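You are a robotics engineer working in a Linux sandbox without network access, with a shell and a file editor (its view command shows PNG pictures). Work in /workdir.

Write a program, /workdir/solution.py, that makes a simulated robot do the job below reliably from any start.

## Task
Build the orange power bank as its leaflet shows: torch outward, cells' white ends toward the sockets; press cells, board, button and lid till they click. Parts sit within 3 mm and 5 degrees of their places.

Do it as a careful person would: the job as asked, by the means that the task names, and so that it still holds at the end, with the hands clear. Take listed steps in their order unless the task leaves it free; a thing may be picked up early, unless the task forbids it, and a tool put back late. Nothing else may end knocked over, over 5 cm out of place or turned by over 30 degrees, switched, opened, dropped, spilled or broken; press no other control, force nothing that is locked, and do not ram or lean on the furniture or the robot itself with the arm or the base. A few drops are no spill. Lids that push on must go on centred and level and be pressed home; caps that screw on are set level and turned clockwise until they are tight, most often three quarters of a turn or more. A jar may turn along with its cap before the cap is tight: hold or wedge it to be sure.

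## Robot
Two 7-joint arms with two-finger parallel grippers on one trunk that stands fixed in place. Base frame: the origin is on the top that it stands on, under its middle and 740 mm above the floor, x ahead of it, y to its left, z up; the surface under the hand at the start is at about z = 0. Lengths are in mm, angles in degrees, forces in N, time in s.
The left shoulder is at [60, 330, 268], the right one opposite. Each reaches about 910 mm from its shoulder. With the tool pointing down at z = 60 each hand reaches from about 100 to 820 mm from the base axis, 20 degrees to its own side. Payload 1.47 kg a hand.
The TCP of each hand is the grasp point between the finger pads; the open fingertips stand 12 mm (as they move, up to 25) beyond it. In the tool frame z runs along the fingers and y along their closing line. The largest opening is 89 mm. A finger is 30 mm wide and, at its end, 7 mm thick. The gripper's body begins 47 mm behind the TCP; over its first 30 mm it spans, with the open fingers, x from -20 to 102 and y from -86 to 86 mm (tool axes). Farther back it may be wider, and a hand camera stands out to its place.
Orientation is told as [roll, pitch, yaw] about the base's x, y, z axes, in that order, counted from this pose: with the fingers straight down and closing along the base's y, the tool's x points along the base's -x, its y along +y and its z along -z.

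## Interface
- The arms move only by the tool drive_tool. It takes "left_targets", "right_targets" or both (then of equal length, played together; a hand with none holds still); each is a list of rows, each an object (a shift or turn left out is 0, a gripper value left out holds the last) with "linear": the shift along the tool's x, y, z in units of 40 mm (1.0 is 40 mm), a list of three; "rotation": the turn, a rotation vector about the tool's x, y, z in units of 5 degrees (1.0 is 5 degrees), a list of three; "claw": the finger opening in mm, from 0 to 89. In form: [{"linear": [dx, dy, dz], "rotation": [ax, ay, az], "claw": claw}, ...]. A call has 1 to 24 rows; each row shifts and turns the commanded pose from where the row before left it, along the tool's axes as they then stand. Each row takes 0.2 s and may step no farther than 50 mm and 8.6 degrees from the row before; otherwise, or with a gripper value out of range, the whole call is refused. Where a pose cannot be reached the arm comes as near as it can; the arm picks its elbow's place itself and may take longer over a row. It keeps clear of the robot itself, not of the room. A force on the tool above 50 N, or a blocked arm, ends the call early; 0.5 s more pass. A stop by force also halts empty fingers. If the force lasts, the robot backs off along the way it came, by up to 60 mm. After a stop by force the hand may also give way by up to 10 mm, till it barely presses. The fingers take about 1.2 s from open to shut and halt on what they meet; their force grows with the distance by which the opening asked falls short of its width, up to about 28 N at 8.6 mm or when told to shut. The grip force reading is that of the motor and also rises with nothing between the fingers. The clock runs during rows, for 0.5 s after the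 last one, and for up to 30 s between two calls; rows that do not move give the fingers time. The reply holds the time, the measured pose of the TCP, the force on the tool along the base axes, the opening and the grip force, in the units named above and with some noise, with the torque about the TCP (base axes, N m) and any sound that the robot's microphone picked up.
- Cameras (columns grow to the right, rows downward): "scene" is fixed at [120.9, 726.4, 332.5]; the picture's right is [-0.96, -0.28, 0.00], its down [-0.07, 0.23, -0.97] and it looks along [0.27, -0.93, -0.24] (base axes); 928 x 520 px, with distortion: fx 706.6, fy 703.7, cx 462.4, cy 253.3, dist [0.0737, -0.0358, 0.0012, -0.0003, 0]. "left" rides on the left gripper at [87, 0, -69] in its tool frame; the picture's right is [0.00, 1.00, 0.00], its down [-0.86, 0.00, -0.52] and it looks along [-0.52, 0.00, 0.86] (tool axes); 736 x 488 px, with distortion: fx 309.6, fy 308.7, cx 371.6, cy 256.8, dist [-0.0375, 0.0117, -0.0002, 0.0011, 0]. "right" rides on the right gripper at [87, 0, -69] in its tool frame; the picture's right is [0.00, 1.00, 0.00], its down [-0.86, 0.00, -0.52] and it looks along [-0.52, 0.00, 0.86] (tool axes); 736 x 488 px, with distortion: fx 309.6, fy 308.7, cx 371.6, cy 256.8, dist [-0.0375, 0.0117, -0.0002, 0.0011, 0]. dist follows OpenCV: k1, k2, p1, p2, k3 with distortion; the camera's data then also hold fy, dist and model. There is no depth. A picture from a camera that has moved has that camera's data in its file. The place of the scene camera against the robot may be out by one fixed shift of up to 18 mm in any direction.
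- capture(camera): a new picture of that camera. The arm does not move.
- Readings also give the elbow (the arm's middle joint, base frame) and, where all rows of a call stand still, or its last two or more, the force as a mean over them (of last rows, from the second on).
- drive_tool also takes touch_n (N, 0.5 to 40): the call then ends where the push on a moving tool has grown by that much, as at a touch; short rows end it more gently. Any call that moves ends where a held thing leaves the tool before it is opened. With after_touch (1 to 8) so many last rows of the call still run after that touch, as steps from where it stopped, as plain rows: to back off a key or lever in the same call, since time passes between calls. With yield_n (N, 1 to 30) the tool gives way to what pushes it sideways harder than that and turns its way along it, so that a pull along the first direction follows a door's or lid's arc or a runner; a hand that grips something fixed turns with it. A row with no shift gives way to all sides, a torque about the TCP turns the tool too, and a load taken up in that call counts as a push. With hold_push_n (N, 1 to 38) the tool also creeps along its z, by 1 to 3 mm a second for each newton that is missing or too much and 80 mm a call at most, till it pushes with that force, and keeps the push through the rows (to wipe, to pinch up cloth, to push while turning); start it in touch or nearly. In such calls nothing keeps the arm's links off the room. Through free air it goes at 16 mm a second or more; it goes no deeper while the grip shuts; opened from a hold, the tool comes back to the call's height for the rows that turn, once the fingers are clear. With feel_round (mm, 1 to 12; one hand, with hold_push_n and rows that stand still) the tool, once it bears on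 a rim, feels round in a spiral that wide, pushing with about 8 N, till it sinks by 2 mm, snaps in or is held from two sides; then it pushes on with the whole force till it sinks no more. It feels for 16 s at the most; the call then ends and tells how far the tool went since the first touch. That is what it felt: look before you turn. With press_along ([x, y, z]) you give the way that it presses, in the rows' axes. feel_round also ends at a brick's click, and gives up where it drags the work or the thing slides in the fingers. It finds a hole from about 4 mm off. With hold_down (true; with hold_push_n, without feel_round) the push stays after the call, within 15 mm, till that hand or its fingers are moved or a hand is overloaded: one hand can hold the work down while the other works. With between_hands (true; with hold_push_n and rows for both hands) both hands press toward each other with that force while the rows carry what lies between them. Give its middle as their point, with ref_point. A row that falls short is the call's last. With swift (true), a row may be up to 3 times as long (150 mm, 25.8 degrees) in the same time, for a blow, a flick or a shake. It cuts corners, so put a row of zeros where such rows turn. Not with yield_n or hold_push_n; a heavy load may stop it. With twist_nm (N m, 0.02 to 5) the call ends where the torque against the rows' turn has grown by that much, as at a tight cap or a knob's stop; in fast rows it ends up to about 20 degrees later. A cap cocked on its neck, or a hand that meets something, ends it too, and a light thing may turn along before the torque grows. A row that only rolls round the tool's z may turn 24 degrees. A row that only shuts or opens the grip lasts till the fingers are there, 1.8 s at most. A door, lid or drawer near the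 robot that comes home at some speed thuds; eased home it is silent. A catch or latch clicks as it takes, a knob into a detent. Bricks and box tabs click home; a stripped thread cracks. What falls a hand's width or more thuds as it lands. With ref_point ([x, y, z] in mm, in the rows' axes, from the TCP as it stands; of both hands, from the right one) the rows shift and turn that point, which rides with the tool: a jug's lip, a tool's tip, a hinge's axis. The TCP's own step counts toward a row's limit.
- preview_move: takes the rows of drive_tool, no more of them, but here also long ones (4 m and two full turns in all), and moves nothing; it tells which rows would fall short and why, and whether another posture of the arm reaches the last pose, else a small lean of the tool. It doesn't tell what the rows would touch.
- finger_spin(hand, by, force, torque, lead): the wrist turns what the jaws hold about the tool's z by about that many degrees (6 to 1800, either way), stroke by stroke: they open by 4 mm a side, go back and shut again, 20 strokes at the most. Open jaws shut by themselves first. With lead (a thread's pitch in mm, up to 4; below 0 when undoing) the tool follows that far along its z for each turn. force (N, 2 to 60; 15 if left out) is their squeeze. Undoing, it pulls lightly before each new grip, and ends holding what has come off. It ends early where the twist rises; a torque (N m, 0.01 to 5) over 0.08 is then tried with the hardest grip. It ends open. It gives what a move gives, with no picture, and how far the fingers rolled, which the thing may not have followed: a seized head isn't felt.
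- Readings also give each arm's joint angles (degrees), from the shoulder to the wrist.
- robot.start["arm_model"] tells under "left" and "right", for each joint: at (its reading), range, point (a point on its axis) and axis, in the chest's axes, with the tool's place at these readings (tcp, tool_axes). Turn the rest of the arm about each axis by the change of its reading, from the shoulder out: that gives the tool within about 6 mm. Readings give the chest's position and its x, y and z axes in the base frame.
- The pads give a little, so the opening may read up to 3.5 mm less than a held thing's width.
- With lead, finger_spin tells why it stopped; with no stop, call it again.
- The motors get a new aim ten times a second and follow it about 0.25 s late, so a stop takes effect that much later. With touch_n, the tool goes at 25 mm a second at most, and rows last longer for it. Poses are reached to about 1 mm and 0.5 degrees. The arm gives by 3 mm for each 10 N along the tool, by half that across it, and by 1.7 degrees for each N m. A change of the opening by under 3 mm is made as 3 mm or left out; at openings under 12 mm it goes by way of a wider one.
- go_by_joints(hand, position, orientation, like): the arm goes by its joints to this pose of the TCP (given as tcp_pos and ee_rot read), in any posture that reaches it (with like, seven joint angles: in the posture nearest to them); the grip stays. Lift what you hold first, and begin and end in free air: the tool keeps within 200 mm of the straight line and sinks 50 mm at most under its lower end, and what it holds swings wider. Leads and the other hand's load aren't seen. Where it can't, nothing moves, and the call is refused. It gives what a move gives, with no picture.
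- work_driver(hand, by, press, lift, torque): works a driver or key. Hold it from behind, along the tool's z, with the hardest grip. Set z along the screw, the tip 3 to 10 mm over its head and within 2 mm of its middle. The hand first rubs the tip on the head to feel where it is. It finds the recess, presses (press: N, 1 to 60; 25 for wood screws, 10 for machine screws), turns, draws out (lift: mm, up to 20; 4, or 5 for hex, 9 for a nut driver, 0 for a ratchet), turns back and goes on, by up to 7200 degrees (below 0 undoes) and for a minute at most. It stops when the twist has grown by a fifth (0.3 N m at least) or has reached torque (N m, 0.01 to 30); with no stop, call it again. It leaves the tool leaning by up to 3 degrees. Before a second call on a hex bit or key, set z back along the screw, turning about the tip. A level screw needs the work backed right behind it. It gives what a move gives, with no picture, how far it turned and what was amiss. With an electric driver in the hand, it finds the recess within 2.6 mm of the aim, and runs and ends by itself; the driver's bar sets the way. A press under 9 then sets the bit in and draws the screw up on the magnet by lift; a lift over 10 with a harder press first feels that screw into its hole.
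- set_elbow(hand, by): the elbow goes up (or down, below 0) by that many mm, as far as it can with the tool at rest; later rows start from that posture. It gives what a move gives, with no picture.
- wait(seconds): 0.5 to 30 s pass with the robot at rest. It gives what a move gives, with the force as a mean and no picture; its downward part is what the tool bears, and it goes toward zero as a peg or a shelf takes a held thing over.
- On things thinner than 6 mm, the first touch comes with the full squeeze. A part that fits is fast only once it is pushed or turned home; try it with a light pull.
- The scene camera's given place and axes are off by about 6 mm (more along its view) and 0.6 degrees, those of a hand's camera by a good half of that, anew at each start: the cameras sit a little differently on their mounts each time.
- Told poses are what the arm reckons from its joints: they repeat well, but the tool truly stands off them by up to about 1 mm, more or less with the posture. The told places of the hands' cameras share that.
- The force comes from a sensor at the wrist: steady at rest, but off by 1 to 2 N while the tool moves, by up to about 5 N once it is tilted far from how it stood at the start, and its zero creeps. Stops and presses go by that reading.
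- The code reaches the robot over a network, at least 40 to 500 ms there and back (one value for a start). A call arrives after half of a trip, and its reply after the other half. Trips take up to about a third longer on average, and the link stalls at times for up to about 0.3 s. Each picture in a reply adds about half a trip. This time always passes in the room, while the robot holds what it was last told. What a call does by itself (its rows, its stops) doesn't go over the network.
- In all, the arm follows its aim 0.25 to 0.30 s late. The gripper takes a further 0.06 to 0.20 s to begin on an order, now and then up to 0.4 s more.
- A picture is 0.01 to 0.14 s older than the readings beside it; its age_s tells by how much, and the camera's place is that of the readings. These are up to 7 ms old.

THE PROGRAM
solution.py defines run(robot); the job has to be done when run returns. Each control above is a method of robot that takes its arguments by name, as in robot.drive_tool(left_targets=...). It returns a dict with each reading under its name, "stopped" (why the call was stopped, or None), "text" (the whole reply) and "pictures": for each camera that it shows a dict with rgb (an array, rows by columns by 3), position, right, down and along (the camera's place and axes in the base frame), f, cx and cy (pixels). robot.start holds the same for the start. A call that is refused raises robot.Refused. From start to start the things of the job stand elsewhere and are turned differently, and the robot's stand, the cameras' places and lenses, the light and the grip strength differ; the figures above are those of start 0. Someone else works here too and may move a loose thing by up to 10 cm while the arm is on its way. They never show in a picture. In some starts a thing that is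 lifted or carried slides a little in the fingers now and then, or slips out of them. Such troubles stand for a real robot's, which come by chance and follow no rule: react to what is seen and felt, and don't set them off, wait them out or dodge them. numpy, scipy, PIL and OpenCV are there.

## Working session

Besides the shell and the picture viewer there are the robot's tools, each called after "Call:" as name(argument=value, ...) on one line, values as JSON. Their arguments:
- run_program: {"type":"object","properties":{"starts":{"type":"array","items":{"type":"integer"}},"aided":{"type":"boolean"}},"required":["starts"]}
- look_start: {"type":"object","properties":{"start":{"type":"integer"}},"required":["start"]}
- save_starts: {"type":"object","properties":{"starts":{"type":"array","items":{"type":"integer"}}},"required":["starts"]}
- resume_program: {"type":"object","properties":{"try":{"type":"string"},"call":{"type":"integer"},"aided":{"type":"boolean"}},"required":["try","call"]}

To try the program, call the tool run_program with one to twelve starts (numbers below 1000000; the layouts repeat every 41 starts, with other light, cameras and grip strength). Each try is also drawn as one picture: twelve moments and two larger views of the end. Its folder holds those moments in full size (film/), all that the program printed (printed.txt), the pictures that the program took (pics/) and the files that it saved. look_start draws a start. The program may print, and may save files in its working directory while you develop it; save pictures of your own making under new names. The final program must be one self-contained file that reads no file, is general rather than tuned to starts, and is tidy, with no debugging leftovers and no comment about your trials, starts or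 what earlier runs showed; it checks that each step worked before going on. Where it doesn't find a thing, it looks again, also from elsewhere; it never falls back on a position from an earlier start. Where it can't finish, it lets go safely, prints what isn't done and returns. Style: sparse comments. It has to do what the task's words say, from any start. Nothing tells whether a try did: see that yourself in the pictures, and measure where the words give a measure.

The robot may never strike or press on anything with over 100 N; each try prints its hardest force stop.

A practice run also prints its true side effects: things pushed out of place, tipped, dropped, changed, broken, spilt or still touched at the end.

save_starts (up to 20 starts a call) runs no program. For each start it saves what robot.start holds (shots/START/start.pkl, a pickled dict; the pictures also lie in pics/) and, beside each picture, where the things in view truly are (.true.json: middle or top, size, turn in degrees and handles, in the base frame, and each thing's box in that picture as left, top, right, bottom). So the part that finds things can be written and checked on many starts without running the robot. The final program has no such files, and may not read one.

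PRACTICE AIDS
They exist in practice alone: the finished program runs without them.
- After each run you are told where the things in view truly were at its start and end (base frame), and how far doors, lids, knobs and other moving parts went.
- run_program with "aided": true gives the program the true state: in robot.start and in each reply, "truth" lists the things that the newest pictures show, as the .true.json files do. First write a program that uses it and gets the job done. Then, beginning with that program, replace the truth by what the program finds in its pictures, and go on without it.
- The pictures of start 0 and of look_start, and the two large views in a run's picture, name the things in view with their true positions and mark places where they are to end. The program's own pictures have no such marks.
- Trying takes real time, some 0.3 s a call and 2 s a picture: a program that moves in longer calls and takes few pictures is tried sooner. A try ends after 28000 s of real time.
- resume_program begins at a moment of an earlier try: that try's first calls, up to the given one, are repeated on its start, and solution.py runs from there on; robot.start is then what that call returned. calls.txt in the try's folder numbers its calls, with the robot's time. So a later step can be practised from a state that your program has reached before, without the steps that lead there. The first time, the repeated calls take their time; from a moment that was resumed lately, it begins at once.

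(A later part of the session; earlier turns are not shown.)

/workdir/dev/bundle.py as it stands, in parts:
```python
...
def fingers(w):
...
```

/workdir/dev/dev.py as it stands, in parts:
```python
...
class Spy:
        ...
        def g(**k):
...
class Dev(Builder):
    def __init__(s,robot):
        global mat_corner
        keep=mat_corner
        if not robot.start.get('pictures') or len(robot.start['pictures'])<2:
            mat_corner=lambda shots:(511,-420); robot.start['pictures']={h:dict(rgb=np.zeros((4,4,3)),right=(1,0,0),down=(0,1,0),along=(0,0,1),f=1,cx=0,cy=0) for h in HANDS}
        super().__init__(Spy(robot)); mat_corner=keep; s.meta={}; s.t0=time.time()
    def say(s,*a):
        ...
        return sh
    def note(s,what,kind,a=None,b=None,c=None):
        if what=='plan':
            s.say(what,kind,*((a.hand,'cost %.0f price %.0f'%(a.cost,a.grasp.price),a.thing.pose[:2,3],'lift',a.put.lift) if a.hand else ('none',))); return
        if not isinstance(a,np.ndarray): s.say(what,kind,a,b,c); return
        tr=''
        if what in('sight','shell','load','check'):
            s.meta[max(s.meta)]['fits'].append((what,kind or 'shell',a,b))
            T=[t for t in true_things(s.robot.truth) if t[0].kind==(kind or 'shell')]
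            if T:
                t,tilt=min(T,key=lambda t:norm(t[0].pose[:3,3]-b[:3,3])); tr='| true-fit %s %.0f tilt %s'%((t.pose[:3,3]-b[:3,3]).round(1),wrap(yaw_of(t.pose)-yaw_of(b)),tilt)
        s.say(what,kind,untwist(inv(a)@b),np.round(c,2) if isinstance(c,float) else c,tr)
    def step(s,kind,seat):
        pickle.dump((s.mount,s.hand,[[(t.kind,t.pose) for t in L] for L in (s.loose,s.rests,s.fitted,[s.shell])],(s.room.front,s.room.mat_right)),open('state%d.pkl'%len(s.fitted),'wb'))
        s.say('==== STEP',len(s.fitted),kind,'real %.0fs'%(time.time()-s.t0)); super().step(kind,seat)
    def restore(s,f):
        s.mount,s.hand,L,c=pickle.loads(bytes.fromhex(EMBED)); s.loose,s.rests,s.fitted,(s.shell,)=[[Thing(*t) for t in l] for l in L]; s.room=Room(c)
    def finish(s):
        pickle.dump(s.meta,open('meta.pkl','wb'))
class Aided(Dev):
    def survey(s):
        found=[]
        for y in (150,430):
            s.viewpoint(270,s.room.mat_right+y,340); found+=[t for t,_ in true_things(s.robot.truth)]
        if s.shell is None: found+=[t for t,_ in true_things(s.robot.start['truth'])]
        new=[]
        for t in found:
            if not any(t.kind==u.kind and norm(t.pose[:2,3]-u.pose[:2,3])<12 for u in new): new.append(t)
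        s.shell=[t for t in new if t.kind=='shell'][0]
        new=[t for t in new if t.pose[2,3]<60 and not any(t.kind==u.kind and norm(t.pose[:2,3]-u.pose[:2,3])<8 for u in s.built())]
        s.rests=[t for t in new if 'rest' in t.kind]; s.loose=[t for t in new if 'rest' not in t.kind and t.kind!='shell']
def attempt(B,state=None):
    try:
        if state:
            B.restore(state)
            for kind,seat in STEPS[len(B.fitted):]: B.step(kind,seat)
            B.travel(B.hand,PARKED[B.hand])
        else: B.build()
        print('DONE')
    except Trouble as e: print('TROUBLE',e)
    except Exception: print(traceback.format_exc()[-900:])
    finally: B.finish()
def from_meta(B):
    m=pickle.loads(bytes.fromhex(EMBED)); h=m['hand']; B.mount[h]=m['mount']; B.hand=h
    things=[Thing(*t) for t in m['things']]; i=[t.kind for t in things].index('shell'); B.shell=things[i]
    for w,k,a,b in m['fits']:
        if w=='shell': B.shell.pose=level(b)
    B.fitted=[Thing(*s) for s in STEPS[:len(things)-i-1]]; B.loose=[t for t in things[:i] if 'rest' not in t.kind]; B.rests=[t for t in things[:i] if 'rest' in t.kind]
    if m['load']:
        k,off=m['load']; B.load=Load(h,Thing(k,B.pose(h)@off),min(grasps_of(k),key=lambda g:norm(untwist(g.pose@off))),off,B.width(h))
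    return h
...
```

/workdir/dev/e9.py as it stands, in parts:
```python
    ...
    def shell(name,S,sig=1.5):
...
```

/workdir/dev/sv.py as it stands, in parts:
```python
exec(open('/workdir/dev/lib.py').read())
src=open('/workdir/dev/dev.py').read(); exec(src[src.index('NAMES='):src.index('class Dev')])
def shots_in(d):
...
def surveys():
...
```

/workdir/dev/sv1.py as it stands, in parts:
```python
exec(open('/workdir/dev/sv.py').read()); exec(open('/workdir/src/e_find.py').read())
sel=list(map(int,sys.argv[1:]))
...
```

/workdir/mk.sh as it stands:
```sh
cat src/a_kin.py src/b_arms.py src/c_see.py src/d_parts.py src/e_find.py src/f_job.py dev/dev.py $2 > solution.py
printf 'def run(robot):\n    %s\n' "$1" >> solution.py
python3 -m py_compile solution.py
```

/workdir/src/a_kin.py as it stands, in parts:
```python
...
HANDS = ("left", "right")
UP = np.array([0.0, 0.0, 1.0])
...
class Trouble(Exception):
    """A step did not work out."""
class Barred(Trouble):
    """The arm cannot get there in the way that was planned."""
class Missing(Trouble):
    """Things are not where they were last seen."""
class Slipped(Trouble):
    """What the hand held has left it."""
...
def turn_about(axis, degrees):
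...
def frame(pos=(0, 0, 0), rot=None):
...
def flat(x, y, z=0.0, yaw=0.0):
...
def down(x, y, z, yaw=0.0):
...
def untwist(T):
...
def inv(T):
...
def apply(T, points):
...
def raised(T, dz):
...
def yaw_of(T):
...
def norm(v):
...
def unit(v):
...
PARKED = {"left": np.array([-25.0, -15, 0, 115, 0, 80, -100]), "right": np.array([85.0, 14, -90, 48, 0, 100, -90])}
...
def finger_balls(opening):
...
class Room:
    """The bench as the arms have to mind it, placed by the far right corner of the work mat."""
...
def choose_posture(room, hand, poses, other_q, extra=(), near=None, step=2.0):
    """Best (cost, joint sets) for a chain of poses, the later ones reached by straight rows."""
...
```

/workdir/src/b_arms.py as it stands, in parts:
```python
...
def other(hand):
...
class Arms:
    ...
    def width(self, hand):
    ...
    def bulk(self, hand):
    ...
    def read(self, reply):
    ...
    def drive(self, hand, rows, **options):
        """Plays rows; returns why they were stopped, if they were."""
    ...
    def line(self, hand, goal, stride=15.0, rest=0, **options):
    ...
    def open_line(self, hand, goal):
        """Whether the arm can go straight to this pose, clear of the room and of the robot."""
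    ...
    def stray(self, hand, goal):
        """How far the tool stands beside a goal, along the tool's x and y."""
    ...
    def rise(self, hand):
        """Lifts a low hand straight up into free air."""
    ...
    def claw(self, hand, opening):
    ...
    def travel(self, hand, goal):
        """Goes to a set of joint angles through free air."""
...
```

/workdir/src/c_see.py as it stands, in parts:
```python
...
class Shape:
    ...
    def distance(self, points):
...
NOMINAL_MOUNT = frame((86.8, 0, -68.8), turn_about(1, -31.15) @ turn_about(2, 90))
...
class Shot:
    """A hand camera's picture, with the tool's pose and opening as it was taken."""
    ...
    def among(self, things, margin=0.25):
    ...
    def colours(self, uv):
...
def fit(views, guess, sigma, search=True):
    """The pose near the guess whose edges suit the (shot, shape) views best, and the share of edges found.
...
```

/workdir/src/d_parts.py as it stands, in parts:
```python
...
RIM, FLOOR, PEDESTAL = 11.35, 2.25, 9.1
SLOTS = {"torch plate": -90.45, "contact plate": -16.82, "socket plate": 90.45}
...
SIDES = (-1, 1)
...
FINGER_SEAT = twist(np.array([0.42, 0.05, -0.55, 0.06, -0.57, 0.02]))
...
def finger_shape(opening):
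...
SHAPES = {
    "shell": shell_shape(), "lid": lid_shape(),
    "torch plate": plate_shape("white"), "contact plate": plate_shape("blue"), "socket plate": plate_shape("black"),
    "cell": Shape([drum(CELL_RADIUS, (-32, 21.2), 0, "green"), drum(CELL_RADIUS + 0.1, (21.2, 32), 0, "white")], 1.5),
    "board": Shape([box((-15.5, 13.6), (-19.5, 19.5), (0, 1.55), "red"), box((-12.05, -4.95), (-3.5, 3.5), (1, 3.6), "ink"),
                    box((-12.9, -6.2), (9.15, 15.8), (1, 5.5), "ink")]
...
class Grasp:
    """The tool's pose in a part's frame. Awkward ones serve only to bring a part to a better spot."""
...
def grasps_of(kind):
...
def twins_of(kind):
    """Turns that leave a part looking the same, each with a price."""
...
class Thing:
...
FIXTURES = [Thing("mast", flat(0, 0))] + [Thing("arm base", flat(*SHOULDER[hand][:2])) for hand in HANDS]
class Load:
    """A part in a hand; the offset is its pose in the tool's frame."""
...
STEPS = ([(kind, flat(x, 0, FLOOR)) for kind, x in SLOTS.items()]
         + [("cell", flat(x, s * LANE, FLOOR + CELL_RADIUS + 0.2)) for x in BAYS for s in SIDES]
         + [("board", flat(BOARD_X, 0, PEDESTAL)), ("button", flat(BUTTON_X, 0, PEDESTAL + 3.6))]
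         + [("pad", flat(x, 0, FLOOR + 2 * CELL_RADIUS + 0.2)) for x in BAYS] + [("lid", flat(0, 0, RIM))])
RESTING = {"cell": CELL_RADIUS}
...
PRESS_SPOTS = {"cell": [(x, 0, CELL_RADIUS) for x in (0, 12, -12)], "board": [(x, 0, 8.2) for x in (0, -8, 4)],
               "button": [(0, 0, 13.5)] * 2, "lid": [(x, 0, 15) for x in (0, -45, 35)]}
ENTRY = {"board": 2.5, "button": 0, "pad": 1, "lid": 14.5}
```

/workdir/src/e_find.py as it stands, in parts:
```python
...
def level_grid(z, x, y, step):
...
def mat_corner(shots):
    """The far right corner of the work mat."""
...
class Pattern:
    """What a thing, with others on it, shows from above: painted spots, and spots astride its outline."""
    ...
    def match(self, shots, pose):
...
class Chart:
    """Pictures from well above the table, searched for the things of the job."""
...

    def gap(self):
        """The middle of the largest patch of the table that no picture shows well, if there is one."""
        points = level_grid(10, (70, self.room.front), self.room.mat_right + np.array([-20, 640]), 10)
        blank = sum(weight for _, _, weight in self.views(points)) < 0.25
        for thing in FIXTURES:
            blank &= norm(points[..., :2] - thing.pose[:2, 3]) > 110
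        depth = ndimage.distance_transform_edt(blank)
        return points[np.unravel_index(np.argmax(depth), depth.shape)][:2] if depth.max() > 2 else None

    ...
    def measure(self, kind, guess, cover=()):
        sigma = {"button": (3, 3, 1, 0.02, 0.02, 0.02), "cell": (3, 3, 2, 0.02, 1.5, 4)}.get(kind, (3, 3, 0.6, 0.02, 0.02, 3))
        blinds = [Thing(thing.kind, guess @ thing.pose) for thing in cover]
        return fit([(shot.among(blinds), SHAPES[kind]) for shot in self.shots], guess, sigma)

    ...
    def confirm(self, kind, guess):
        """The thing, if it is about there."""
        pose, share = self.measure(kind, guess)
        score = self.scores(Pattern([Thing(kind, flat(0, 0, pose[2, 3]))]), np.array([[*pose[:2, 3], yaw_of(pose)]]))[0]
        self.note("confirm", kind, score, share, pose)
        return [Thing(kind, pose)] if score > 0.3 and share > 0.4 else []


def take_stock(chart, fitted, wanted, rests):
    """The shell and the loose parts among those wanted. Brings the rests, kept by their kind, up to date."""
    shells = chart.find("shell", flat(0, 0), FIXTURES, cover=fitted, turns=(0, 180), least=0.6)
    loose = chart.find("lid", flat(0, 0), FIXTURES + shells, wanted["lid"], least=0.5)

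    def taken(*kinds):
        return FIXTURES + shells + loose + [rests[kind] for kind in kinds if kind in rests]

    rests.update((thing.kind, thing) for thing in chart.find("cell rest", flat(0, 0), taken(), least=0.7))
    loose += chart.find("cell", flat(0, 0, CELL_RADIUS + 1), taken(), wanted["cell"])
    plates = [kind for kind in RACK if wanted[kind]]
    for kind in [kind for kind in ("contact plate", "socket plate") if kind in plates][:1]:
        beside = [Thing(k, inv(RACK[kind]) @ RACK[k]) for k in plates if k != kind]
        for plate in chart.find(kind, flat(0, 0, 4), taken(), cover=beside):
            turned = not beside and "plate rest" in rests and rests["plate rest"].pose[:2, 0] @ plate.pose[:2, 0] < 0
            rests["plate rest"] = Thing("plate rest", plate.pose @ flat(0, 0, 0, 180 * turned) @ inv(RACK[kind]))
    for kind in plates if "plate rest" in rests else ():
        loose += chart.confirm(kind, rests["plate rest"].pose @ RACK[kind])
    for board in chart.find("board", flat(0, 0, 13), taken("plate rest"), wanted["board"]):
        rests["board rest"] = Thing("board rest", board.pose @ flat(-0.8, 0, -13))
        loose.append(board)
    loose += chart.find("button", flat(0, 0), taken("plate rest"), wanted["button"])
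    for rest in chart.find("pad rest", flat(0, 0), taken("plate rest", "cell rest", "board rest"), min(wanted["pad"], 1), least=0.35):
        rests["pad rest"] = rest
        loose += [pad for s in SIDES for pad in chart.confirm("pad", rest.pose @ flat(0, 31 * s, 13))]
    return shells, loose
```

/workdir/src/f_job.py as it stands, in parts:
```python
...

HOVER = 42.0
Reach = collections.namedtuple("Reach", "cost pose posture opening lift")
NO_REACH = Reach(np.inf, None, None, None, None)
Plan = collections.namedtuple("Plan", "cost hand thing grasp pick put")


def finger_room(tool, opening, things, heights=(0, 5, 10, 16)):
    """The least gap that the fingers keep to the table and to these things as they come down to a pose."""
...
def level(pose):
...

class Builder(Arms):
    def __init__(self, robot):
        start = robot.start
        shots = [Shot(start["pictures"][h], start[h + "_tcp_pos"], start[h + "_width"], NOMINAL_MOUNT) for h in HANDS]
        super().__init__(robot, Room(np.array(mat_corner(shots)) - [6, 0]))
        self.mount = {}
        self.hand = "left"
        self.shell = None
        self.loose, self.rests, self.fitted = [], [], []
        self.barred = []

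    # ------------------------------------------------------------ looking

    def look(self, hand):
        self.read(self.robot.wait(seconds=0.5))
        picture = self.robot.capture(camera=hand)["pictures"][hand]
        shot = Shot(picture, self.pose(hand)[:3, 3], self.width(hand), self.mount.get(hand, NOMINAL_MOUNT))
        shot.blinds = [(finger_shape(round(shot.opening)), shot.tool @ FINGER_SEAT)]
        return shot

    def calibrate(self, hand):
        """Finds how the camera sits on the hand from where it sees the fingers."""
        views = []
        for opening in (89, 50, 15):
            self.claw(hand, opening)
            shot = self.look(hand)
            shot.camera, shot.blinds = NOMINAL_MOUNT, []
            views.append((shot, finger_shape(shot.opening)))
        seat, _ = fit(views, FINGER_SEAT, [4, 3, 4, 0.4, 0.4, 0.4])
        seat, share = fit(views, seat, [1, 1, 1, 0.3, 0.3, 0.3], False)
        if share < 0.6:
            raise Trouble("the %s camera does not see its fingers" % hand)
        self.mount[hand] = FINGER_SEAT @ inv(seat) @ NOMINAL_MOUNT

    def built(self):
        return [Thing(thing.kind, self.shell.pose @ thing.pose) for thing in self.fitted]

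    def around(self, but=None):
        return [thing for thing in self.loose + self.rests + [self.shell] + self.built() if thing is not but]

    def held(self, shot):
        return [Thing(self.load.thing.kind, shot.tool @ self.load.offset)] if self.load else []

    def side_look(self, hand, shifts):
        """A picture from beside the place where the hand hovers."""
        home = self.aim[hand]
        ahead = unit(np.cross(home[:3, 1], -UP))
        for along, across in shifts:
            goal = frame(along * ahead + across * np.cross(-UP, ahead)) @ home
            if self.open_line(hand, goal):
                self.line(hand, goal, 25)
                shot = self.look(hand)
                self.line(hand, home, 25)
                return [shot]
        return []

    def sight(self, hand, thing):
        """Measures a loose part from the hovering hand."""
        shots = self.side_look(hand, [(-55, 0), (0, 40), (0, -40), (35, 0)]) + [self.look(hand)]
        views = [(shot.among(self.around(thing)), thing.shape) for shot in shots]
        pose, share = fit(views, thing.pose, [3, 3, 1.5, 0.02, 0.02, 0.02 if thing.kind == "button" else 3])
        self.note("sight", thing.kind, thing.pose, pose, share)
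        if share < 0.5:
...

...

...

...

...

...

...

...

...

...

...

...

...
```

View /workdir/pics/t.png

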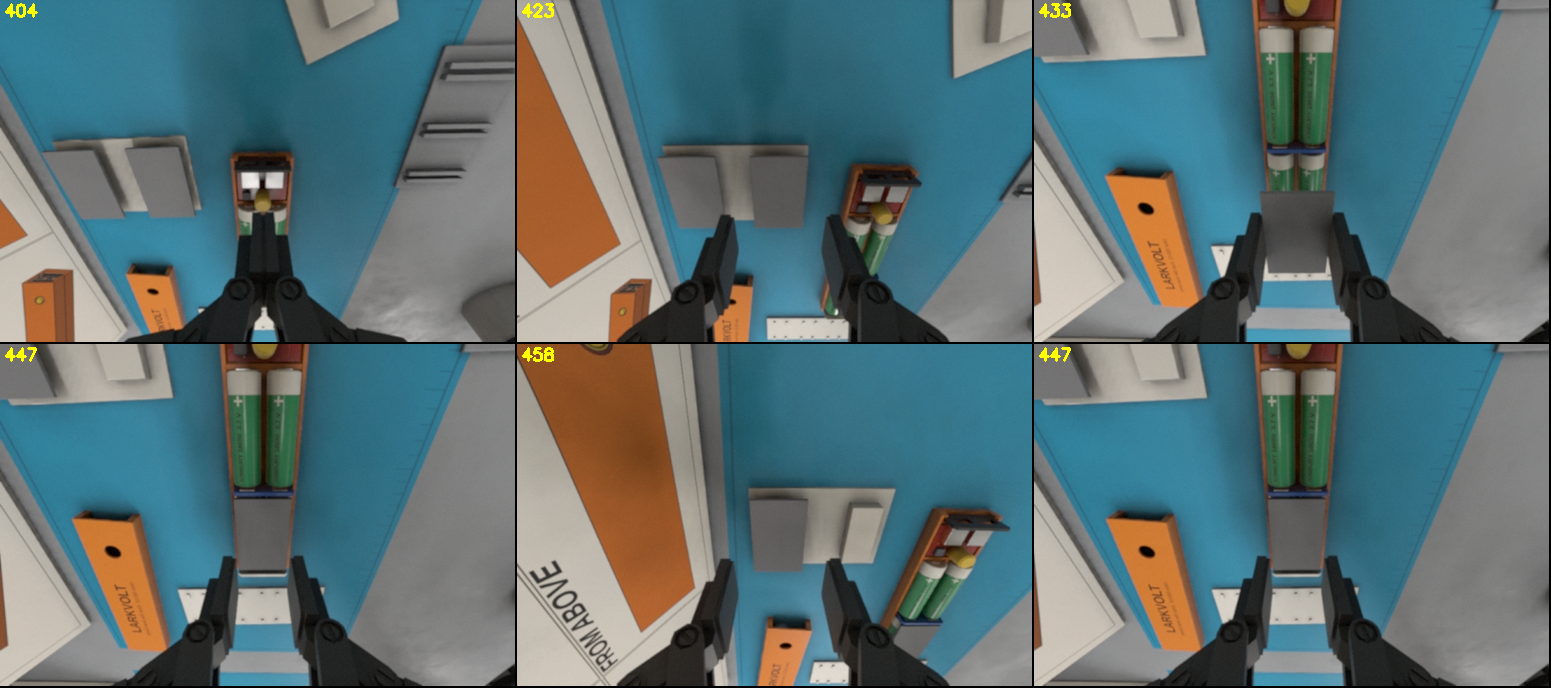

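```bash
cd /workdir && python3 - <<'E'
s=open('src/e_find.py').read()
s=s.replace('''(3, 3, 1, 0.02, 0.02, 0.02), "cell": (3, 3, 2, 0.02, 1.5, 4)}.get(kind, (3, 3, 0.6, 0.02, 0.02, 3))''','''(3, 3, 0.1, 0.02, 0.02, 0.02), "cell": (3, 3, 0.25, 0.02, 0.02, 4)}.get(kind, (3, 3, 0.1, 0.02, 0.02, 3))''')
s=s.replace('''        loose += [pad for s in SIDES for pad in chart.confirm("pad", rest.pose @ flat(0, 31 * s, 13))]
''','''        for pad in (rest.pose @ flat(0, 31 * s, 13) for s in SIDES):
            if chart.shade(raised(pad, 3)) < 0.89 * chart.shade(raised(rest.pose, 3)):
                loose.append(Thing("pad", chart.measure("pad", pad)[0]))
''')
s=s.replace('''    def gap(self):''','''    def shade(self, pose):
        points = apply(pose, level_grid(0, (-18, 19), (-3, 4), 3))
        sums = np.sum([((colours.mean(-1) * weight).sum(), weight.sum()) for colours, _, weight in self.views(points)], 0)
        return sums[0] / (sums[1] + 1e-3)

    def gap(self):''')
s=s.replace("if score > 0.3 and share > 0.4 else []","if score > 0.3 and share > 0.35 else []")
open('src/e_find.py','w').write(s)

s=open('src/f_job.py').read()
a=s.index('class Builder(Arms):')
s=s[:a]+'''class Builder(Arms):
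    def __init__(self, robot):
        start = robot.start
        shots = [Shot(start["pictures"][h], start[h + "_tcp_pos"], start[h + "_width"], NOMINAL_MOUNT) for h in HANDS]
        super().__init__(robot, Room(np.array(mat_corner(shots)) - [6, 0]))
        self.mount = {}
        self.hand = "left"
        self.shell = None
        self.loose, self.fitted, self.rests = [], [], {}
        self.barred = []

    def built(self):
        return [Thing(thing.kind, self.shell.pose @ thing.pose) for thing in self.fitted]

    def around(self, but=None):
        things = self.loose + list(self.rests.values()) + FIXTURES + [self.shell]
        return [thing for thing in things + (self.built() if but is not self.shell else []) if thing is not but]

    def held(self, shot):
        return [Thing(self.load.thing.kind, shot.tool @ self.load.offset)] if self.load else []

    # ------------------------------------------------------------ looking

    def look(self, hand):
        self.read(self.robot.wait(seconds=0.5))
        picture = self.robot.capture(camera=hand)["pictures"][hand]
        shot = Shot(picture, self.pose(hand)[:3, 3], self.width(hand), self.mount.get(hand, NOMINAL_MOUNT))
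        shot.blinds = [(finger_shape(round(shot.opening)), shot.tool @ FINGER_SEAT, 1.0)]
        return shot

    def calibrate(self, hand):
        """Finds how the camera sits on the hand from where it sees the fingers."""
        views = []
        for opening in (89, 50, 15):
            self.claw(hand, opening)
            shot = self.look(hand)
            shot.camera, shot.blinds = NOMINAL_MOUNT, []
            views.append((shot, finger_shape(shot.opening)))
        seat, _ = fit(views, FINGER_SEAT, [4, 3, 4, 0.4, 0.4, 0.4])
        seat, share = fit(views, seat, [1, 1, 1, 0.3, 0.3, 0.3], False)
        self.note("calibrated", hand, share, untwist(inv(FINGER_SEAT) @ seat))
        if share < 0.6:
            raise Trouble("the %s camera does not see its fingers" % hand)
        self.mount[hand] = FINGER_SEAT @ inv(seat) @ NOMINAL_MOUNT

    def view_from(self, x, y, height):
        """Pictures (one, or none if it is out of reach) from over this point of the table."""
        options = []
        for hand in [self.load.hand] if self.load else HANDS:
            for yaw, lean in itertools.product((0, 180, 90, -90), (28, 16)):
                tool = down(0, 0, 0, yaw) @ frame(rot=turn_about(1, lean))
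                camera = tool @ NOMINAL_MOUNT
                tool[:3, 3] = np.array([x, y, 0]) + camera[:3, 2] * height / camera[2, 2] - camera[:3, 3]
                cost, chain = choose_posture(self.room, hand, [tool], PARKED[other(hand)], self.bulk(hand), self.joints(hand), 4.0)
                if chain:
                    options.append((cost + 30 * (hand != self.hand) + 30 * (yaw % 180 != 0) - lean, hand, chain[0]))
        for _, hand, posture in sorted(options, key=lambda option: option[0])[:3]:
            try:
                self.go(hand, posture)
            except Barred:
                continue
            if not self.load:
                self.claw(hand, 0)
            shot = self.look(hand)
            return [shot.among(FIXTURES + self.held(shot), 2.0)]
        return []

    def survey(self):
        """Looks the table over for the shell and for the parts that are still to be fitted."""
        self.rise(self.hand)
        shots = []
        for height, spots in SURVEYS:
            for x, y in spots:
                shots += self.view_from(x, self.room.mat_right + y, height)
            for _ in range(2):
                gap = Chart(shots, self.room).gap()
                shots += [] if gap is None else self.view_from(min(gap[0], self.room.front - 110), gap[1], height)
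            if self.shell is None:
                self.room = Room(np.array(mat_corner(shots)) - [5, 0])
            wanted = collections.Counter(kind for kind, _ in STEPS[len(self.fitted) + bool(self.load and self.load.thing is not self.shell):])
            shells, self.loose = take_stock(Chart(shots, self.room), self.fitted, wanted, self.rests)
            self.shell = shells[0] if shells else self.shell
            self.note("stock", len(shots), len(shells), dict(wanted - collections.Counter(thing.kind for thing in self.loose)))
            if shells and not wanted - collections.Counter(thing.kind for thing in self.loose):
                return
        if not shells:
            raise Trouble("the shell is not to be seen")

    def side_look(self, hand, shifts):
        """A picture from beside the place where the hand hovers."""
        home = self.aim[hand]
        ahead = unit(np.cross(home[:3, 1], -UP))
        for along, across in shifts:
            goal = frame(along * ahead + across * np.cross(-UP, ahead)) @ home
            if self.open_line(hand, goal):
                self.line(hand, goal, 25)
                shot = self.look(hand)
                self.line(hand, home, 25)
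                return [shot]
        return []

    def sight(self, hand, thing):
        """Measures a loose part from the hovering hand."""
        shots = self.side_look(hand, [(-55, 0), (0, 40), (0, -40), (35, 0)]) + [self.look(hand)]
        shots = [shot.among(self.around(thing) + (self.built() if thing is self.shell else [])) for shot in shots]
        sigma = {"button": (3, 3, 1.5, 0.02, 0.02, 0.02), "cell": (3, 3, 2, 0.02, 1, 3)}.get(thing.kind, (3, 3, 1.5, 0.02, 0.02, 3))
        pose, share = fit([(shot, thing.shape) for shot in shots], thing.pose, sigma)
        self.note("sight", thing.kind, thing.pose, pose, share)
        if thing.kind in ("cell", "board", "lid"):
            pattern = Pattern([Thing(thing.kind, np.eye(4))])
            self.note("way", thing.kind, pattern.match(shots, pose), pattern.match(shots, pose @ flat(0, 0, 0, 180)))
            if share > 0.5 and pattern.match(shots, pose @ flat(0, 0, 0, 180)) > pattern.match(shots, pose) + 0.1:
                thing.pose = level(pose) @ flat(0, 0, 0, 180)
                raise Barred("the %s lies the other way round" % thing.kind)
        if share < 0.5:
            raise Missing("the %s is not where it was" % thing.kind)
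        thing.pose = pose

    def sight_shell(self, shots, doubt, cover=()):
        views = [(shot.among(self.built() + self.held(shot) + list(cover), 1.0), self.shell.shape) for shot in shots]
        pose, share = fit(views, self.shell.pose, [doubt, doubt, 0.8, 0.1, 0.1, doubt / 2])
        self.note("shell", "", self.shell.pose, pose, share)
        if share < 0.6:
            raise Missing("the shell is not where it was")
        self.shell.pose = level(pose)

    def sight_load(self, shot):
        """Measures how the part sits between the fingers."""
        load = self.load
        guess = shot.tool @ load.offset
        closing = np.abs(load.offset[1, :3])
        sigma = np.r_[1.5 * (1.02 - closing), 2 * (0.02 + closing)]
        pose, share = fit([(shot, load.thing.shape)], guess, sigma)
        self.note("load", load.thing.kind, guess, pose, share)
        if load.thing.kind == "pad" and share < 0.5:
            self.load = None
            raise Slipped("the pad is not between the fingers")

    # ------------------------------------------------------------ planning

    def is_barred(self, hand, tool):
        return any(h == hand and norm(untwist(inv(T) @ tool)) < 6 for h, T in self.barred)

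    def posture(self, hand, tool, opening, near):
        if self.is_barred(hand, tool):
            return np.inf, None
        cost, chain = choose_posture(self.room, hand, [raised(tool, HOVER), tool], PARKED[other(hand)], finger_balls(opening), near, 4.0)
        return cost, chain and chain[0]

    def reach_part(self, hand, thing, grasp):
        best, things = NO_REACH, self.around(thing)
        for twin, price in twins_of(thing.kind):
            pose = thing.pose @ twin
            tool = pose @ grasp.pose
            gap, opening = max((min(finger_room(tool, w, things), 3) + w / 100, w)
                               for w in (max(grasp.width + slack, 14) for slack in (12, 6)))
            if price < best.cost and gap > 1.2:
                cost, posture = self.posture(hand, tool, opening, self.joints(hand))
                cost += price + 8 * max(0, 3 - gap)
                if cost < best.cost:
                    best = Reach(cost, pose, posture, opening, 0)
        return best

    def reach_place(self, hand, places, thing, hold, width, near):
        """The easiest of some (pose, price) places for a part held with the tool at this pose in its frame."""
        best, opening, things = NO_REACH, max(width + 4.5, 12), self.around(thing)
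        for pose, price in places:
            tool = pose @ hold
            lifts = np.arange(0, 13.5 if thing.kind == "cell" else 2.5, 0.5)
            lift = next((h for h in lifts if finger_room(raised(tool, h), opening, things, (0, 3)) > 0.3), np.inf)
            if price + 3 * lift < best.cost:
                cost, posture = self.posture(hand, tool, opening, near)
                if cost + price + 3 * lift < best.cost:
                    best = Reach(cost + price + 3 * lift, pose, posture, opening, lift)
        return best

    def seats(self, kind, seat):
        return [(self.shell.pose @ seat @ twin, price) for twin, price in twins_of(kind)[:1 if kind == "button" else None]]

    def plan(self, things, places, direct=True):
        best = Plan(np.inf, *[None] * 5)
        for grasp in sorted(grasps_of(things[0].kind), key=lambda g: g.price):
            for hand, thing in itertools.product(HANDS, things):
                apart = self.shell.shape.distance(apply(inv(self.shell.pose) @ thing.pose, thing.shape.corners)).min()
                price = grasp.price + 15 * (hand != self.hand) + np.clip(apart, 0, 30)
                if price < best.cost and (grasp.direct or not direct):
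                    pick = self.reach_part(hand, thing, grasp)
                    if price + pick.cost < best.cost:
                        put = self.reach_place(hand, places, thing, grasp.pose, grasp.width, pick.posture)
                        if price + pick.cost + put.cost < best.cost:
                            best = Plan(price + pick.cost + put.cost, hand, thing, grasp, pick, put)
        return best

    def is_free(self, thing, pose, gap):
        outline = apply(pose, thing.shape.points[::3])
        return (outline[:, 0].max() < self.room.front and outline[:, 1].min() > self.room.mat_right
                and all(t.shape.distance(apply(inv(t.pose), outline)).min() > gap for t in self.around(thing)))

    def free_spots(self, thing):
        """Places on the table, nearest to the shell first, where a part would lie well apart from all else."""
        grid = level_grid(0, (200, self.room.front - 90), self.room.mat_right + np.array([100, 540]), 25).reshape(-1, 3)
        for x, y, _ in grid[np.argsort(norm(grid - self.shell.pose[:3, 3]))]:
            poses = [flat(x, y, RESTING.get(thing.kind, 0), yaw_of(self.shell.pose) + a) for a in (0, 180, 90, 270)]
            poses = [(T, 0) for T in poses if self.is_free(thing, T, 24)]
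            if poses:
                yield poses

    def is_handy(self, pose):
        """Whether every seat can be reached with an upright hand if the shell stands like this."""
        for kind, seat in sorted(STEPS[len(self.fitted):], key=lambda step: -abs(step[1][0, 3])):
            tools = [(hand, pose @ seat @ twin @ grasp.pose, grasp.width + 5) for hand in HANDS for grasp in grasps_of(kind)
                     for twin, price in twins_of(kind)[:2 if kind == "pad" else 1] if grasp.direct and grasp.price == 0]
            if not any(self.posture(hand, tool, opening, None)[0] < HANDY for hand, tool, opening in tools):
                return False
        return True

    # ------------------------------------------------------------ handling

    def go(self, hand, posture):
        self.travel(other(hand), PARKED[other(hand)])
        self.hand = hand
        self.travel(hand, posture)
        if hand not in self.mount:
            self.calibrate(hand)

    def hover(self, hand, posture, tool):
        try:
            self.go(hand, posture)
            if not self.open_line(hand, tool):
                raise Barred("the %s hand cannot come down there" % hand)
        except Barred:
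            self.barred.append((hand, tool))
            raise

    def take(self, plan):
        hand, thing, grasp = plan.hand, plan.thing, plan.grasp
        thing.pose = plan.pick.pose
        if hand in self.mount:
            self.claw(hand, plan.pick.opening)
        self.hover(hand, plan.pick.posture, thing.pose @ grasp.pose)
        self.claw(hand, plan.pick.opening)
        self.sight(hand, thing)
        goal = thing.pose @ grasp.pose
        self.line(hand, raised(goal, 22))
        if self.line(hand, goal, 4, rest=1, touch_n=5):
            self.line(hand, raised(goal, HOVER))
            raise Missing("the fingers met something on their way to the %s" % thing.kind)
        offset = inv(self.pose(hand)) @ thing.pose
        offset[1, 3], offset[:3, :3] = inv(grasp.pose)[1, 3], grasp.pose[:3, :3].T
        for _ in range(3):
            if not self.drive(hand, [{"claw": max(grasp.width - SQUEEZE.get(thing.kind, 9), 0)}, {}, {}]):
                break
        self.note("shut", thing.kind, goal, self.pose(hand), (self.width(hand), self.state[hand + "_grasp_force"]))
        if abs(self.width(hand) - grasp.width + 0.7) > min(2.5, 0.5 * grasp.width) and thing.kind != "pad":
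            self.claw(hand, plan.pick.opening)
            self.line(hand, raised(goal, HOVER))
            raise Missing("the fingers did not close on the %s" % thing.kind)
        self.loose = [t for t in self.loose if t is not thing]
        self.load = Load(hand, thing, grasp, offset, self.width(hand))
        self.line(hand, raised(self.aim[hand], 18), 4)
        self.line(hand, raised(self.aim[hand], HOVER - 18))

    def release(self, opening):
        hand, self.load = self.load.hand, None
        for _ in range(2):
            if not self.drive(hand, [{"claw": float(opening)}, {}, {}]):
                break
        self.line(hand, raised(self.aim[hand], 14), 4)
        self.line(hand, raised(self.aim[hand], HOVER - 14))

    def set_down(self, put):
        load = self.load
        goal = put.pose @ inv(load.offset)
        self.hover(load.hand, put.posture, goal)
        self.line(load.hand, raised(goal, 16))
        self.line(load.hand, raised(goal, -3), 2, touch_n=4)
        load.thing.pose = put.pose
        if load.thing is not self.shell:
            self.loose.append(load.thing)
        self.release(max(load.grasp.width + 8, 14))

    def relay(self, things):
        """Brings one of these parts to a spot where it is easier to take."""
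        for places in itertools.islice(self.free_spots(things[0]), 0, 30, 3):
            plan = self.plan(things, places, direct=False)
            self.note("plan", "relay", plan)
            if plan.hand:
                self.take(plan)
                return self.set_down(plan.put)
        raise Trouble("the %s is out of reach" % things[0].kind)

    def shift_shell(self):
        """Moves the shell, as little as will do, to where all its seats can be reached."""
        moves = itertools.product(range(-140, 141, 20), range(-140, 141, 20), range(-90, 91, 15))
        for dx, dy, turn in sorted(moves, key=lambda move: np.hypot(*move[:2]) + 1.5 * abs(move[2]))[1:]:
            pose = frame((dx, dy, 0)) @ self.shell.pose @ flat(0, 0, 0, turn)
            if self.is_free(self.shell, pose, 13) and self.is_handy(pose):
                plan = self.plan([self.shell], [(pose, 0)])
                self.note("plan", "shell %d %d %d" % (dx, dy, turn), plan)
                if plan.hand:
                    self.take(plan)
                    return self.set_down(plan.put)
        raise Trouble("the shell is out of reach")

    def fetch(self, kind, seat):
        for _ in range(3):
            things = [thing for thing in self.loose if thing.kind == kind]
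            if not things:
                raise Missing("no %s is to be seen" % kind)
            plan = self.plan(things, self.seats(kind, seat))
            self.note("plan", kind, plan)
            if plan.hand:
                return self.take(plan)
            if kind in SLOTS or not self.is_handy(self.shell.pose):
                self.shift_shell()
            else:
                self.relay(things)
        raise Trouble("the %s cannot be brought to its place" % kind)

    def line_up(self, hand, goal, leeway):
        """Comes down to a pose, and again if the joints' friction leaves the tool beside it."""
        for _ in range(4):
            if self.line(hand, goal, 3, rest=1, touch_n=4):
                return False
            if (np.abs(self.stray(hand, goal)) < leeway).all():
                break
            self.line(hand, raised(goal, 4), 4)
        return True

    def insert(self, kind, seat):
        load = self.load
        hand = load.hand
        put = self.reach_place(hand, self.seats(kind, seat), load.thing, inv(load.offset), load.grasp.width, self.joints(hand))
        if put.posture is None:
            raise Trouble("the %s cannot be put in as it is held" % kind)
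        seat = inv(self.shell.pose) @ put.pose
        self.hover(hand, put.posture, raised(put.pose @ inv(load.offset), put.lift))
        shots = self.side_look(hand, [(0, 50), (0, -50), (-60, 0)]) if kind == "lid" else []
        shot = self.look(hand)
        self.sight_load(shot)
        self.sight_shell(shots + [shot], 3)
        entry = max(put.lift, ENTRY.get(kind, RIM - FLOOR)) + 2.5
        for nudge in NUDGES:
            if kind != "lid":
                self.line(hand, raised(self.shell.pose @ seat @ inv(load.offset), 24 if kind == "cell" else 17), 8)
                self.sight_shell([self.look(hand)], 1)
            goal = self.shell.pose @ seat @ flat(*nudge) @ inv(load.offset)
            if self.line_up(hand, raised(goal, entry), (0.7, 0.3) if kind in SLOTS else (0.55, 0.55)):
                self.line(hand, raised(goal, put.lift or -1.5 * (kind != "pad")), 1.2, touch_n=5)
            self.note("down", kind, goal, self.pose(hand), put.lift)
            if self.pose(hand)[2, 3] < goal[2, 3] + put.lift + 1.5:
                return self.release(put.opening)
            self.line(hand, raised(goal, entry + 3), 4)
        raise Trouble("the %s does not go into its place" % kind)

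    def check(self, kind, seat):
        """Looks whether the part sits in its place."""
        hand = self.hand
        self.claw(hand, 30 if kind in SLOTS else 60)
        shot = self.look(hand)
        if kind != "lid":
            self.sight_shell([shot], 1.5, [Thing(kind, self.shell.pose @ seat)])
        views = [(shot.among([self.shell] + self.built()), SHAPES[kind])]
        pose, share = fit(views, self.shell.pose @ seat, [1.5, 1.5, 0.7, 0.02 if kind in ("cell", "button") else 1, 1, 0.02 if kind == "button" else 1.5])
        self.note("check", kind, self.shell.pose @ seat, pose, share)
        self.note("paint", kind, Pattern([Thing(kind, np.eye(4))]).match([views[0][0]], pose))
        if share < 0.45:
            raise Missing("the %s is not in its place" % kind)

    def press(self, kind, seat, clicks):
        """Presses a part with the shut fingers till it clicks."""
        hand = self.hand
        self.claw(hand, 0)
        for spot in PRESS_SPOTS[kind]:
            here = self.shell.pose @ seat @ frame(spot)
            tools = [here @ Grasp(0, 0, yaw, 0, lean).pose for lean in (0, -12, 12, -24, 24) for yaw in (0, 180)]
            goal = next((T for T in tools if norm(untwist(inv(self.aim[hand]) @ T)[3:]) < 30 and self.open_line(hand, T)), None)
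            if goal is None or self.clicks > clicks:
                continue
            self.line(hand, raised(goal, 20))
            self.line(hand, raised(goal, 8))
            self.line(hand, raised(goal, -3), 1.2, touch_n=3)
            self.note("touch", kind, goal, self.pose(hand), self.force(hand))
            for _ in range(16):
                force = self.force(hand)
                if self.clicks > clicks or force[2] > 45:
                    break
                aside = ((goal - self.pose(hand))[:3, 3] + 0.15 * force) * [1, 1, 0]
                self.line(hand, frame(0.5 * aside - min(2.5, (49 - force[2]) / 3.5) * UP) @ self.aim[hand], 1.3, rest=1)
            self.note("pressed", kind, goal, self.pose(hand), (self.force(hand), self.clicks - clicks))
            self.line(hand, raised(goal, 6), 4)
            self.line(hand, raised(goal, HOVER))
        if self.clicks == clicks:
            raise Trouble("the %s does not click" % kind)

    def step(self, kind, seat):
        for _ in range(7):
            try:
                if not self.load:
                    self.fetch(kind, seat)
                clicks = self.clicks
                self.insert(kind, seat)
                self.check(kind, seat)
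                if kind in PRESS_SPOTS:
                    self.press(kind, seat, clicks)
                self.fitted.append(Thing(kind, seat))
                return
            except Barred as trouble:
                self.note("again", trouble)
            except (Missing, Slipped) as trouble:
                self.note("again", trouble)
                self.survey()
        raise Trouble("the %s is not in" % kind)

    def build(self):
        self.survey()
        if not self.is_handy(self.shell.pose):
            self.shift_shell()
        for kind, seat in STEPS:
            self.step(kind, seat)
        self.travel(self.hand, PARKED[self.hand])
'''
s=s.replace('''HOVER = 42.0
''','''HOVER = 42.0
HANDY = 75
SURVEYS = [(340, [(290, 320), (290, 120), (320, 520)]), (270, [(200, 480), (370, 400), (200, 250), (370, 170)])]
SQUEEZE = {"pad": 4.5}
NUDGES = [(0, 0), (0, 0), (0.5, 0), (-0.5, 0), (0, 1.2), (0, -1.2), (1, 0.5), (-1, -0.5)]
''')
open('src/f_job.py','w').write(s)

s=open('dev/dev.py').read()
s=s.replace("if not isinstance(a,np.ndarray): s.say(what,kind,a,b,c); return","if not isinstance(a,np.ndarray): s.say(what,kind,*[np.round(x,2) if isinstance(x,float) else x for x in (a,b,c) if x is not None]); return")
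s=s.replace("def note(s,what,kind,a=None,b=None,c=None):","def note(s,what,kind,a=None,b=None,c=None):\n        if what in('find','confirm'): s.robot.out.write('   %s %s %.2f %.2f %s\\n'%(what,kind,a,b,c[:3,3])); return")
s=s.replace("s.meta={}; s.t0=time.time()","s.meta={}; s.t0=time.time(); Chart.note=lambda c,*a:s.note(*a)")
s=s.replace("(s.loose,s.rests,s.fitted,[s.shell])]","(s.loose,s.rests.values(),s.fitted,[s.shell])]")
s=s.replace("for l in L]; s.room=Room(c)","for l in L]; s.room=Room(c); s.rests={t.kind:t for t in s.rests}")
a=s.index('class Aided'); b=s.index('def attempt')
s=s[:a]+s[b:]
s=s.replace("B.rests=[t for t in things[:i] if 'rest' in t.kind]","B.rests={t.kind:t for t in things[:i] if 'rest' in t.kind}").replace("for t in things[:i] if 'rest' not in t.kind]","for t in things[:i] if 'rest' not in t.kind and t.kind not in('mast','arm base')]")
open('dev/dev.py','w').write(s)
E
cat > dev/hd.py <<'E'
# offline: is the shell handy, and where would it go
exec(open('/workdir/dev/sv.py').read())
for f in ('b_arms','e_find','f_job'): exec(open(f'/workdir/src/{f}.py').read())
sel=list(map(int,sys.argv[1:]))
class Off(Builder):
    def __init__(s,room,T):
        s.room=room; s.load=None; s.hand='left'; s.barred=[]; s.fitted=[]; s.mount={}
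        s.shell=[t for t in T if t.kind=='shell'][0]; s.loose=[t for t in T if 'rest' not in t.kind and t.kind!='shell']; s.rests={t.kind:t for t in T if 'rest' in t.kind}
    def joints(s,h): return PARKED[h]
    def take(s,p): pass
    def set_down(s,p): pass
    def note(s,w,k,p): print('  ',k,p.hand,p.cost)
for s,shots,room,T in surveys():
    if sel and s not in sel: continue
    B=Off(room,T); t0=time.time(); o=[]
    for kind,seat in STEPS:
        tools = [(hand, B.shell.pose @ seat @ twin @ grasp.pose, grasp.width + 5) for hand in HANDS for grasp in grasps_of(kind) for twin, price in twins_of(kind)[:2 if kind == "pad" else 1] if grasp.direct and grasp.price == 0]
        o.append(min(B.posture(h,t,w,None)[0] for h,t,w in tools))
    print(s,np.round(o),'%.0fs'%(time.time()-t0))
    if not B.is_handy(B.shell.pose):
        t0=time.time(); B.shift_shell(); print('   %.0fs'%(time.time()-t0))
E
python3 dev/hd.py 0 1 2 3 5 6 7 8 9 10 > /tmp/a.txt 2>&1 & python3 dev/hd.py 45 52 53 54 55 56 57 58 59 60 > /tmp/b.txt 2>&1; wait; cat /tmp/a.txt /tmp/b.txt
```

```text
0 [3. 1. 1. 0. 3. 1. 0. 0. 0. 1. 0. 1.] 1s
1 [1. 1. 0. 0. 0. 1. 0. 0. 0. 0. 0. 1.] 1s
2 [ 2.  2. inf  2.  1. 21. 11. inf inf  1. 20. 17.] 1s
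   shell 0 20 15 left 47.583676884776416
   1s
3 [62. 35.  1. 38. 78. 30.  1.  0.  0. 51.  4. 28.] 1s
   shell 0 -20 0 left 47.37436443370308
   1s
5 [ 6. 19. 27.  8. 10. 19. 32.  2.  2.  6. 32. 26.] 1s
6 [1. 1. 3. 1. 0. 1. 0. 1. 1. 0. 0. 1.] 1s
7 [14.  0.  1.  2. 14.  1.  1.  1.  1.  5.  1.  1.] 1s
8 [ 0.  1.  2. 29. 12. 28. 12. 22. 12. 21. 21. 30.] 1s
9 [ 1.  0. 77.  1.  0.  1.  3. 38. 33.  1.  2.  0.] 1s
   shell 0 -20 0 left 16.04377968424833
   0s
10 [1. 1. 0. 0. 0. 1. 0. 0. 0. 0. 0. 1.] 1s
45 [1. 0. 0. 0. 1. 0. 1. 1. 1. 1. 0. 1.] 1s
52 [1. 1. 1. 0. 1. 0. 1. 1. 1. 1. 0. 1.] 1s
53 [2. 2. 1. 1. 2. 0. 1. 1. 1. 0. 0. 1.] 1s
54 [1. 1. 1. 0. 1. 0. 1. 0. 0. 1. 1. 1.] 1s
55 [2. 1. 1. 0. 1. 1. 0. 1. 1. 1. 1. 0.] 1s
56 [ 6.  2. inf 13.  3. 17.  9. 70. 67.  3. 18.  4.] 1s
   shell 0 0 15 left 20.796054920935255
   0s
57 [0. 6. 6. 0. 1. 7. 7. 6. 5. 1. 5. 7.] 1s
58 [ 6.  6. 31.  6.  6.  7.  7. 21. 18.  3.  5.  7.] 1s
59 [1. 1. 2. 1. 1. 0. 1. 1. 1. 0. 0. 0.] 1s
60 [ 5.  1. 32.  1. 11.  2.  5. inf inf  6.  0.  0.] 1s
   shell 0 -20 0 left 18.124869588109124
   0s
```

```bash
cd /workdir && python3 - <<'E'
s=open('src/f_job.py').read()
s=s.replace("HANDY = 75\n","")
s=s.replace("def is_handy(self, pose):","def is_handy(self, pose, limit=100):").replace("[0] < HANDY for","[0] < limit for").replace("self.is_free(self.shell, pose, 13) and self.is_handy(pose):","self.is_free(self.shell, pose, 13) and self.is_handy(pose, 45):")
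open('src/f_job.py','w').write(s)
E
sh mk.sh 'attempt(Dev(robot))'
```

```text
(no output)
```

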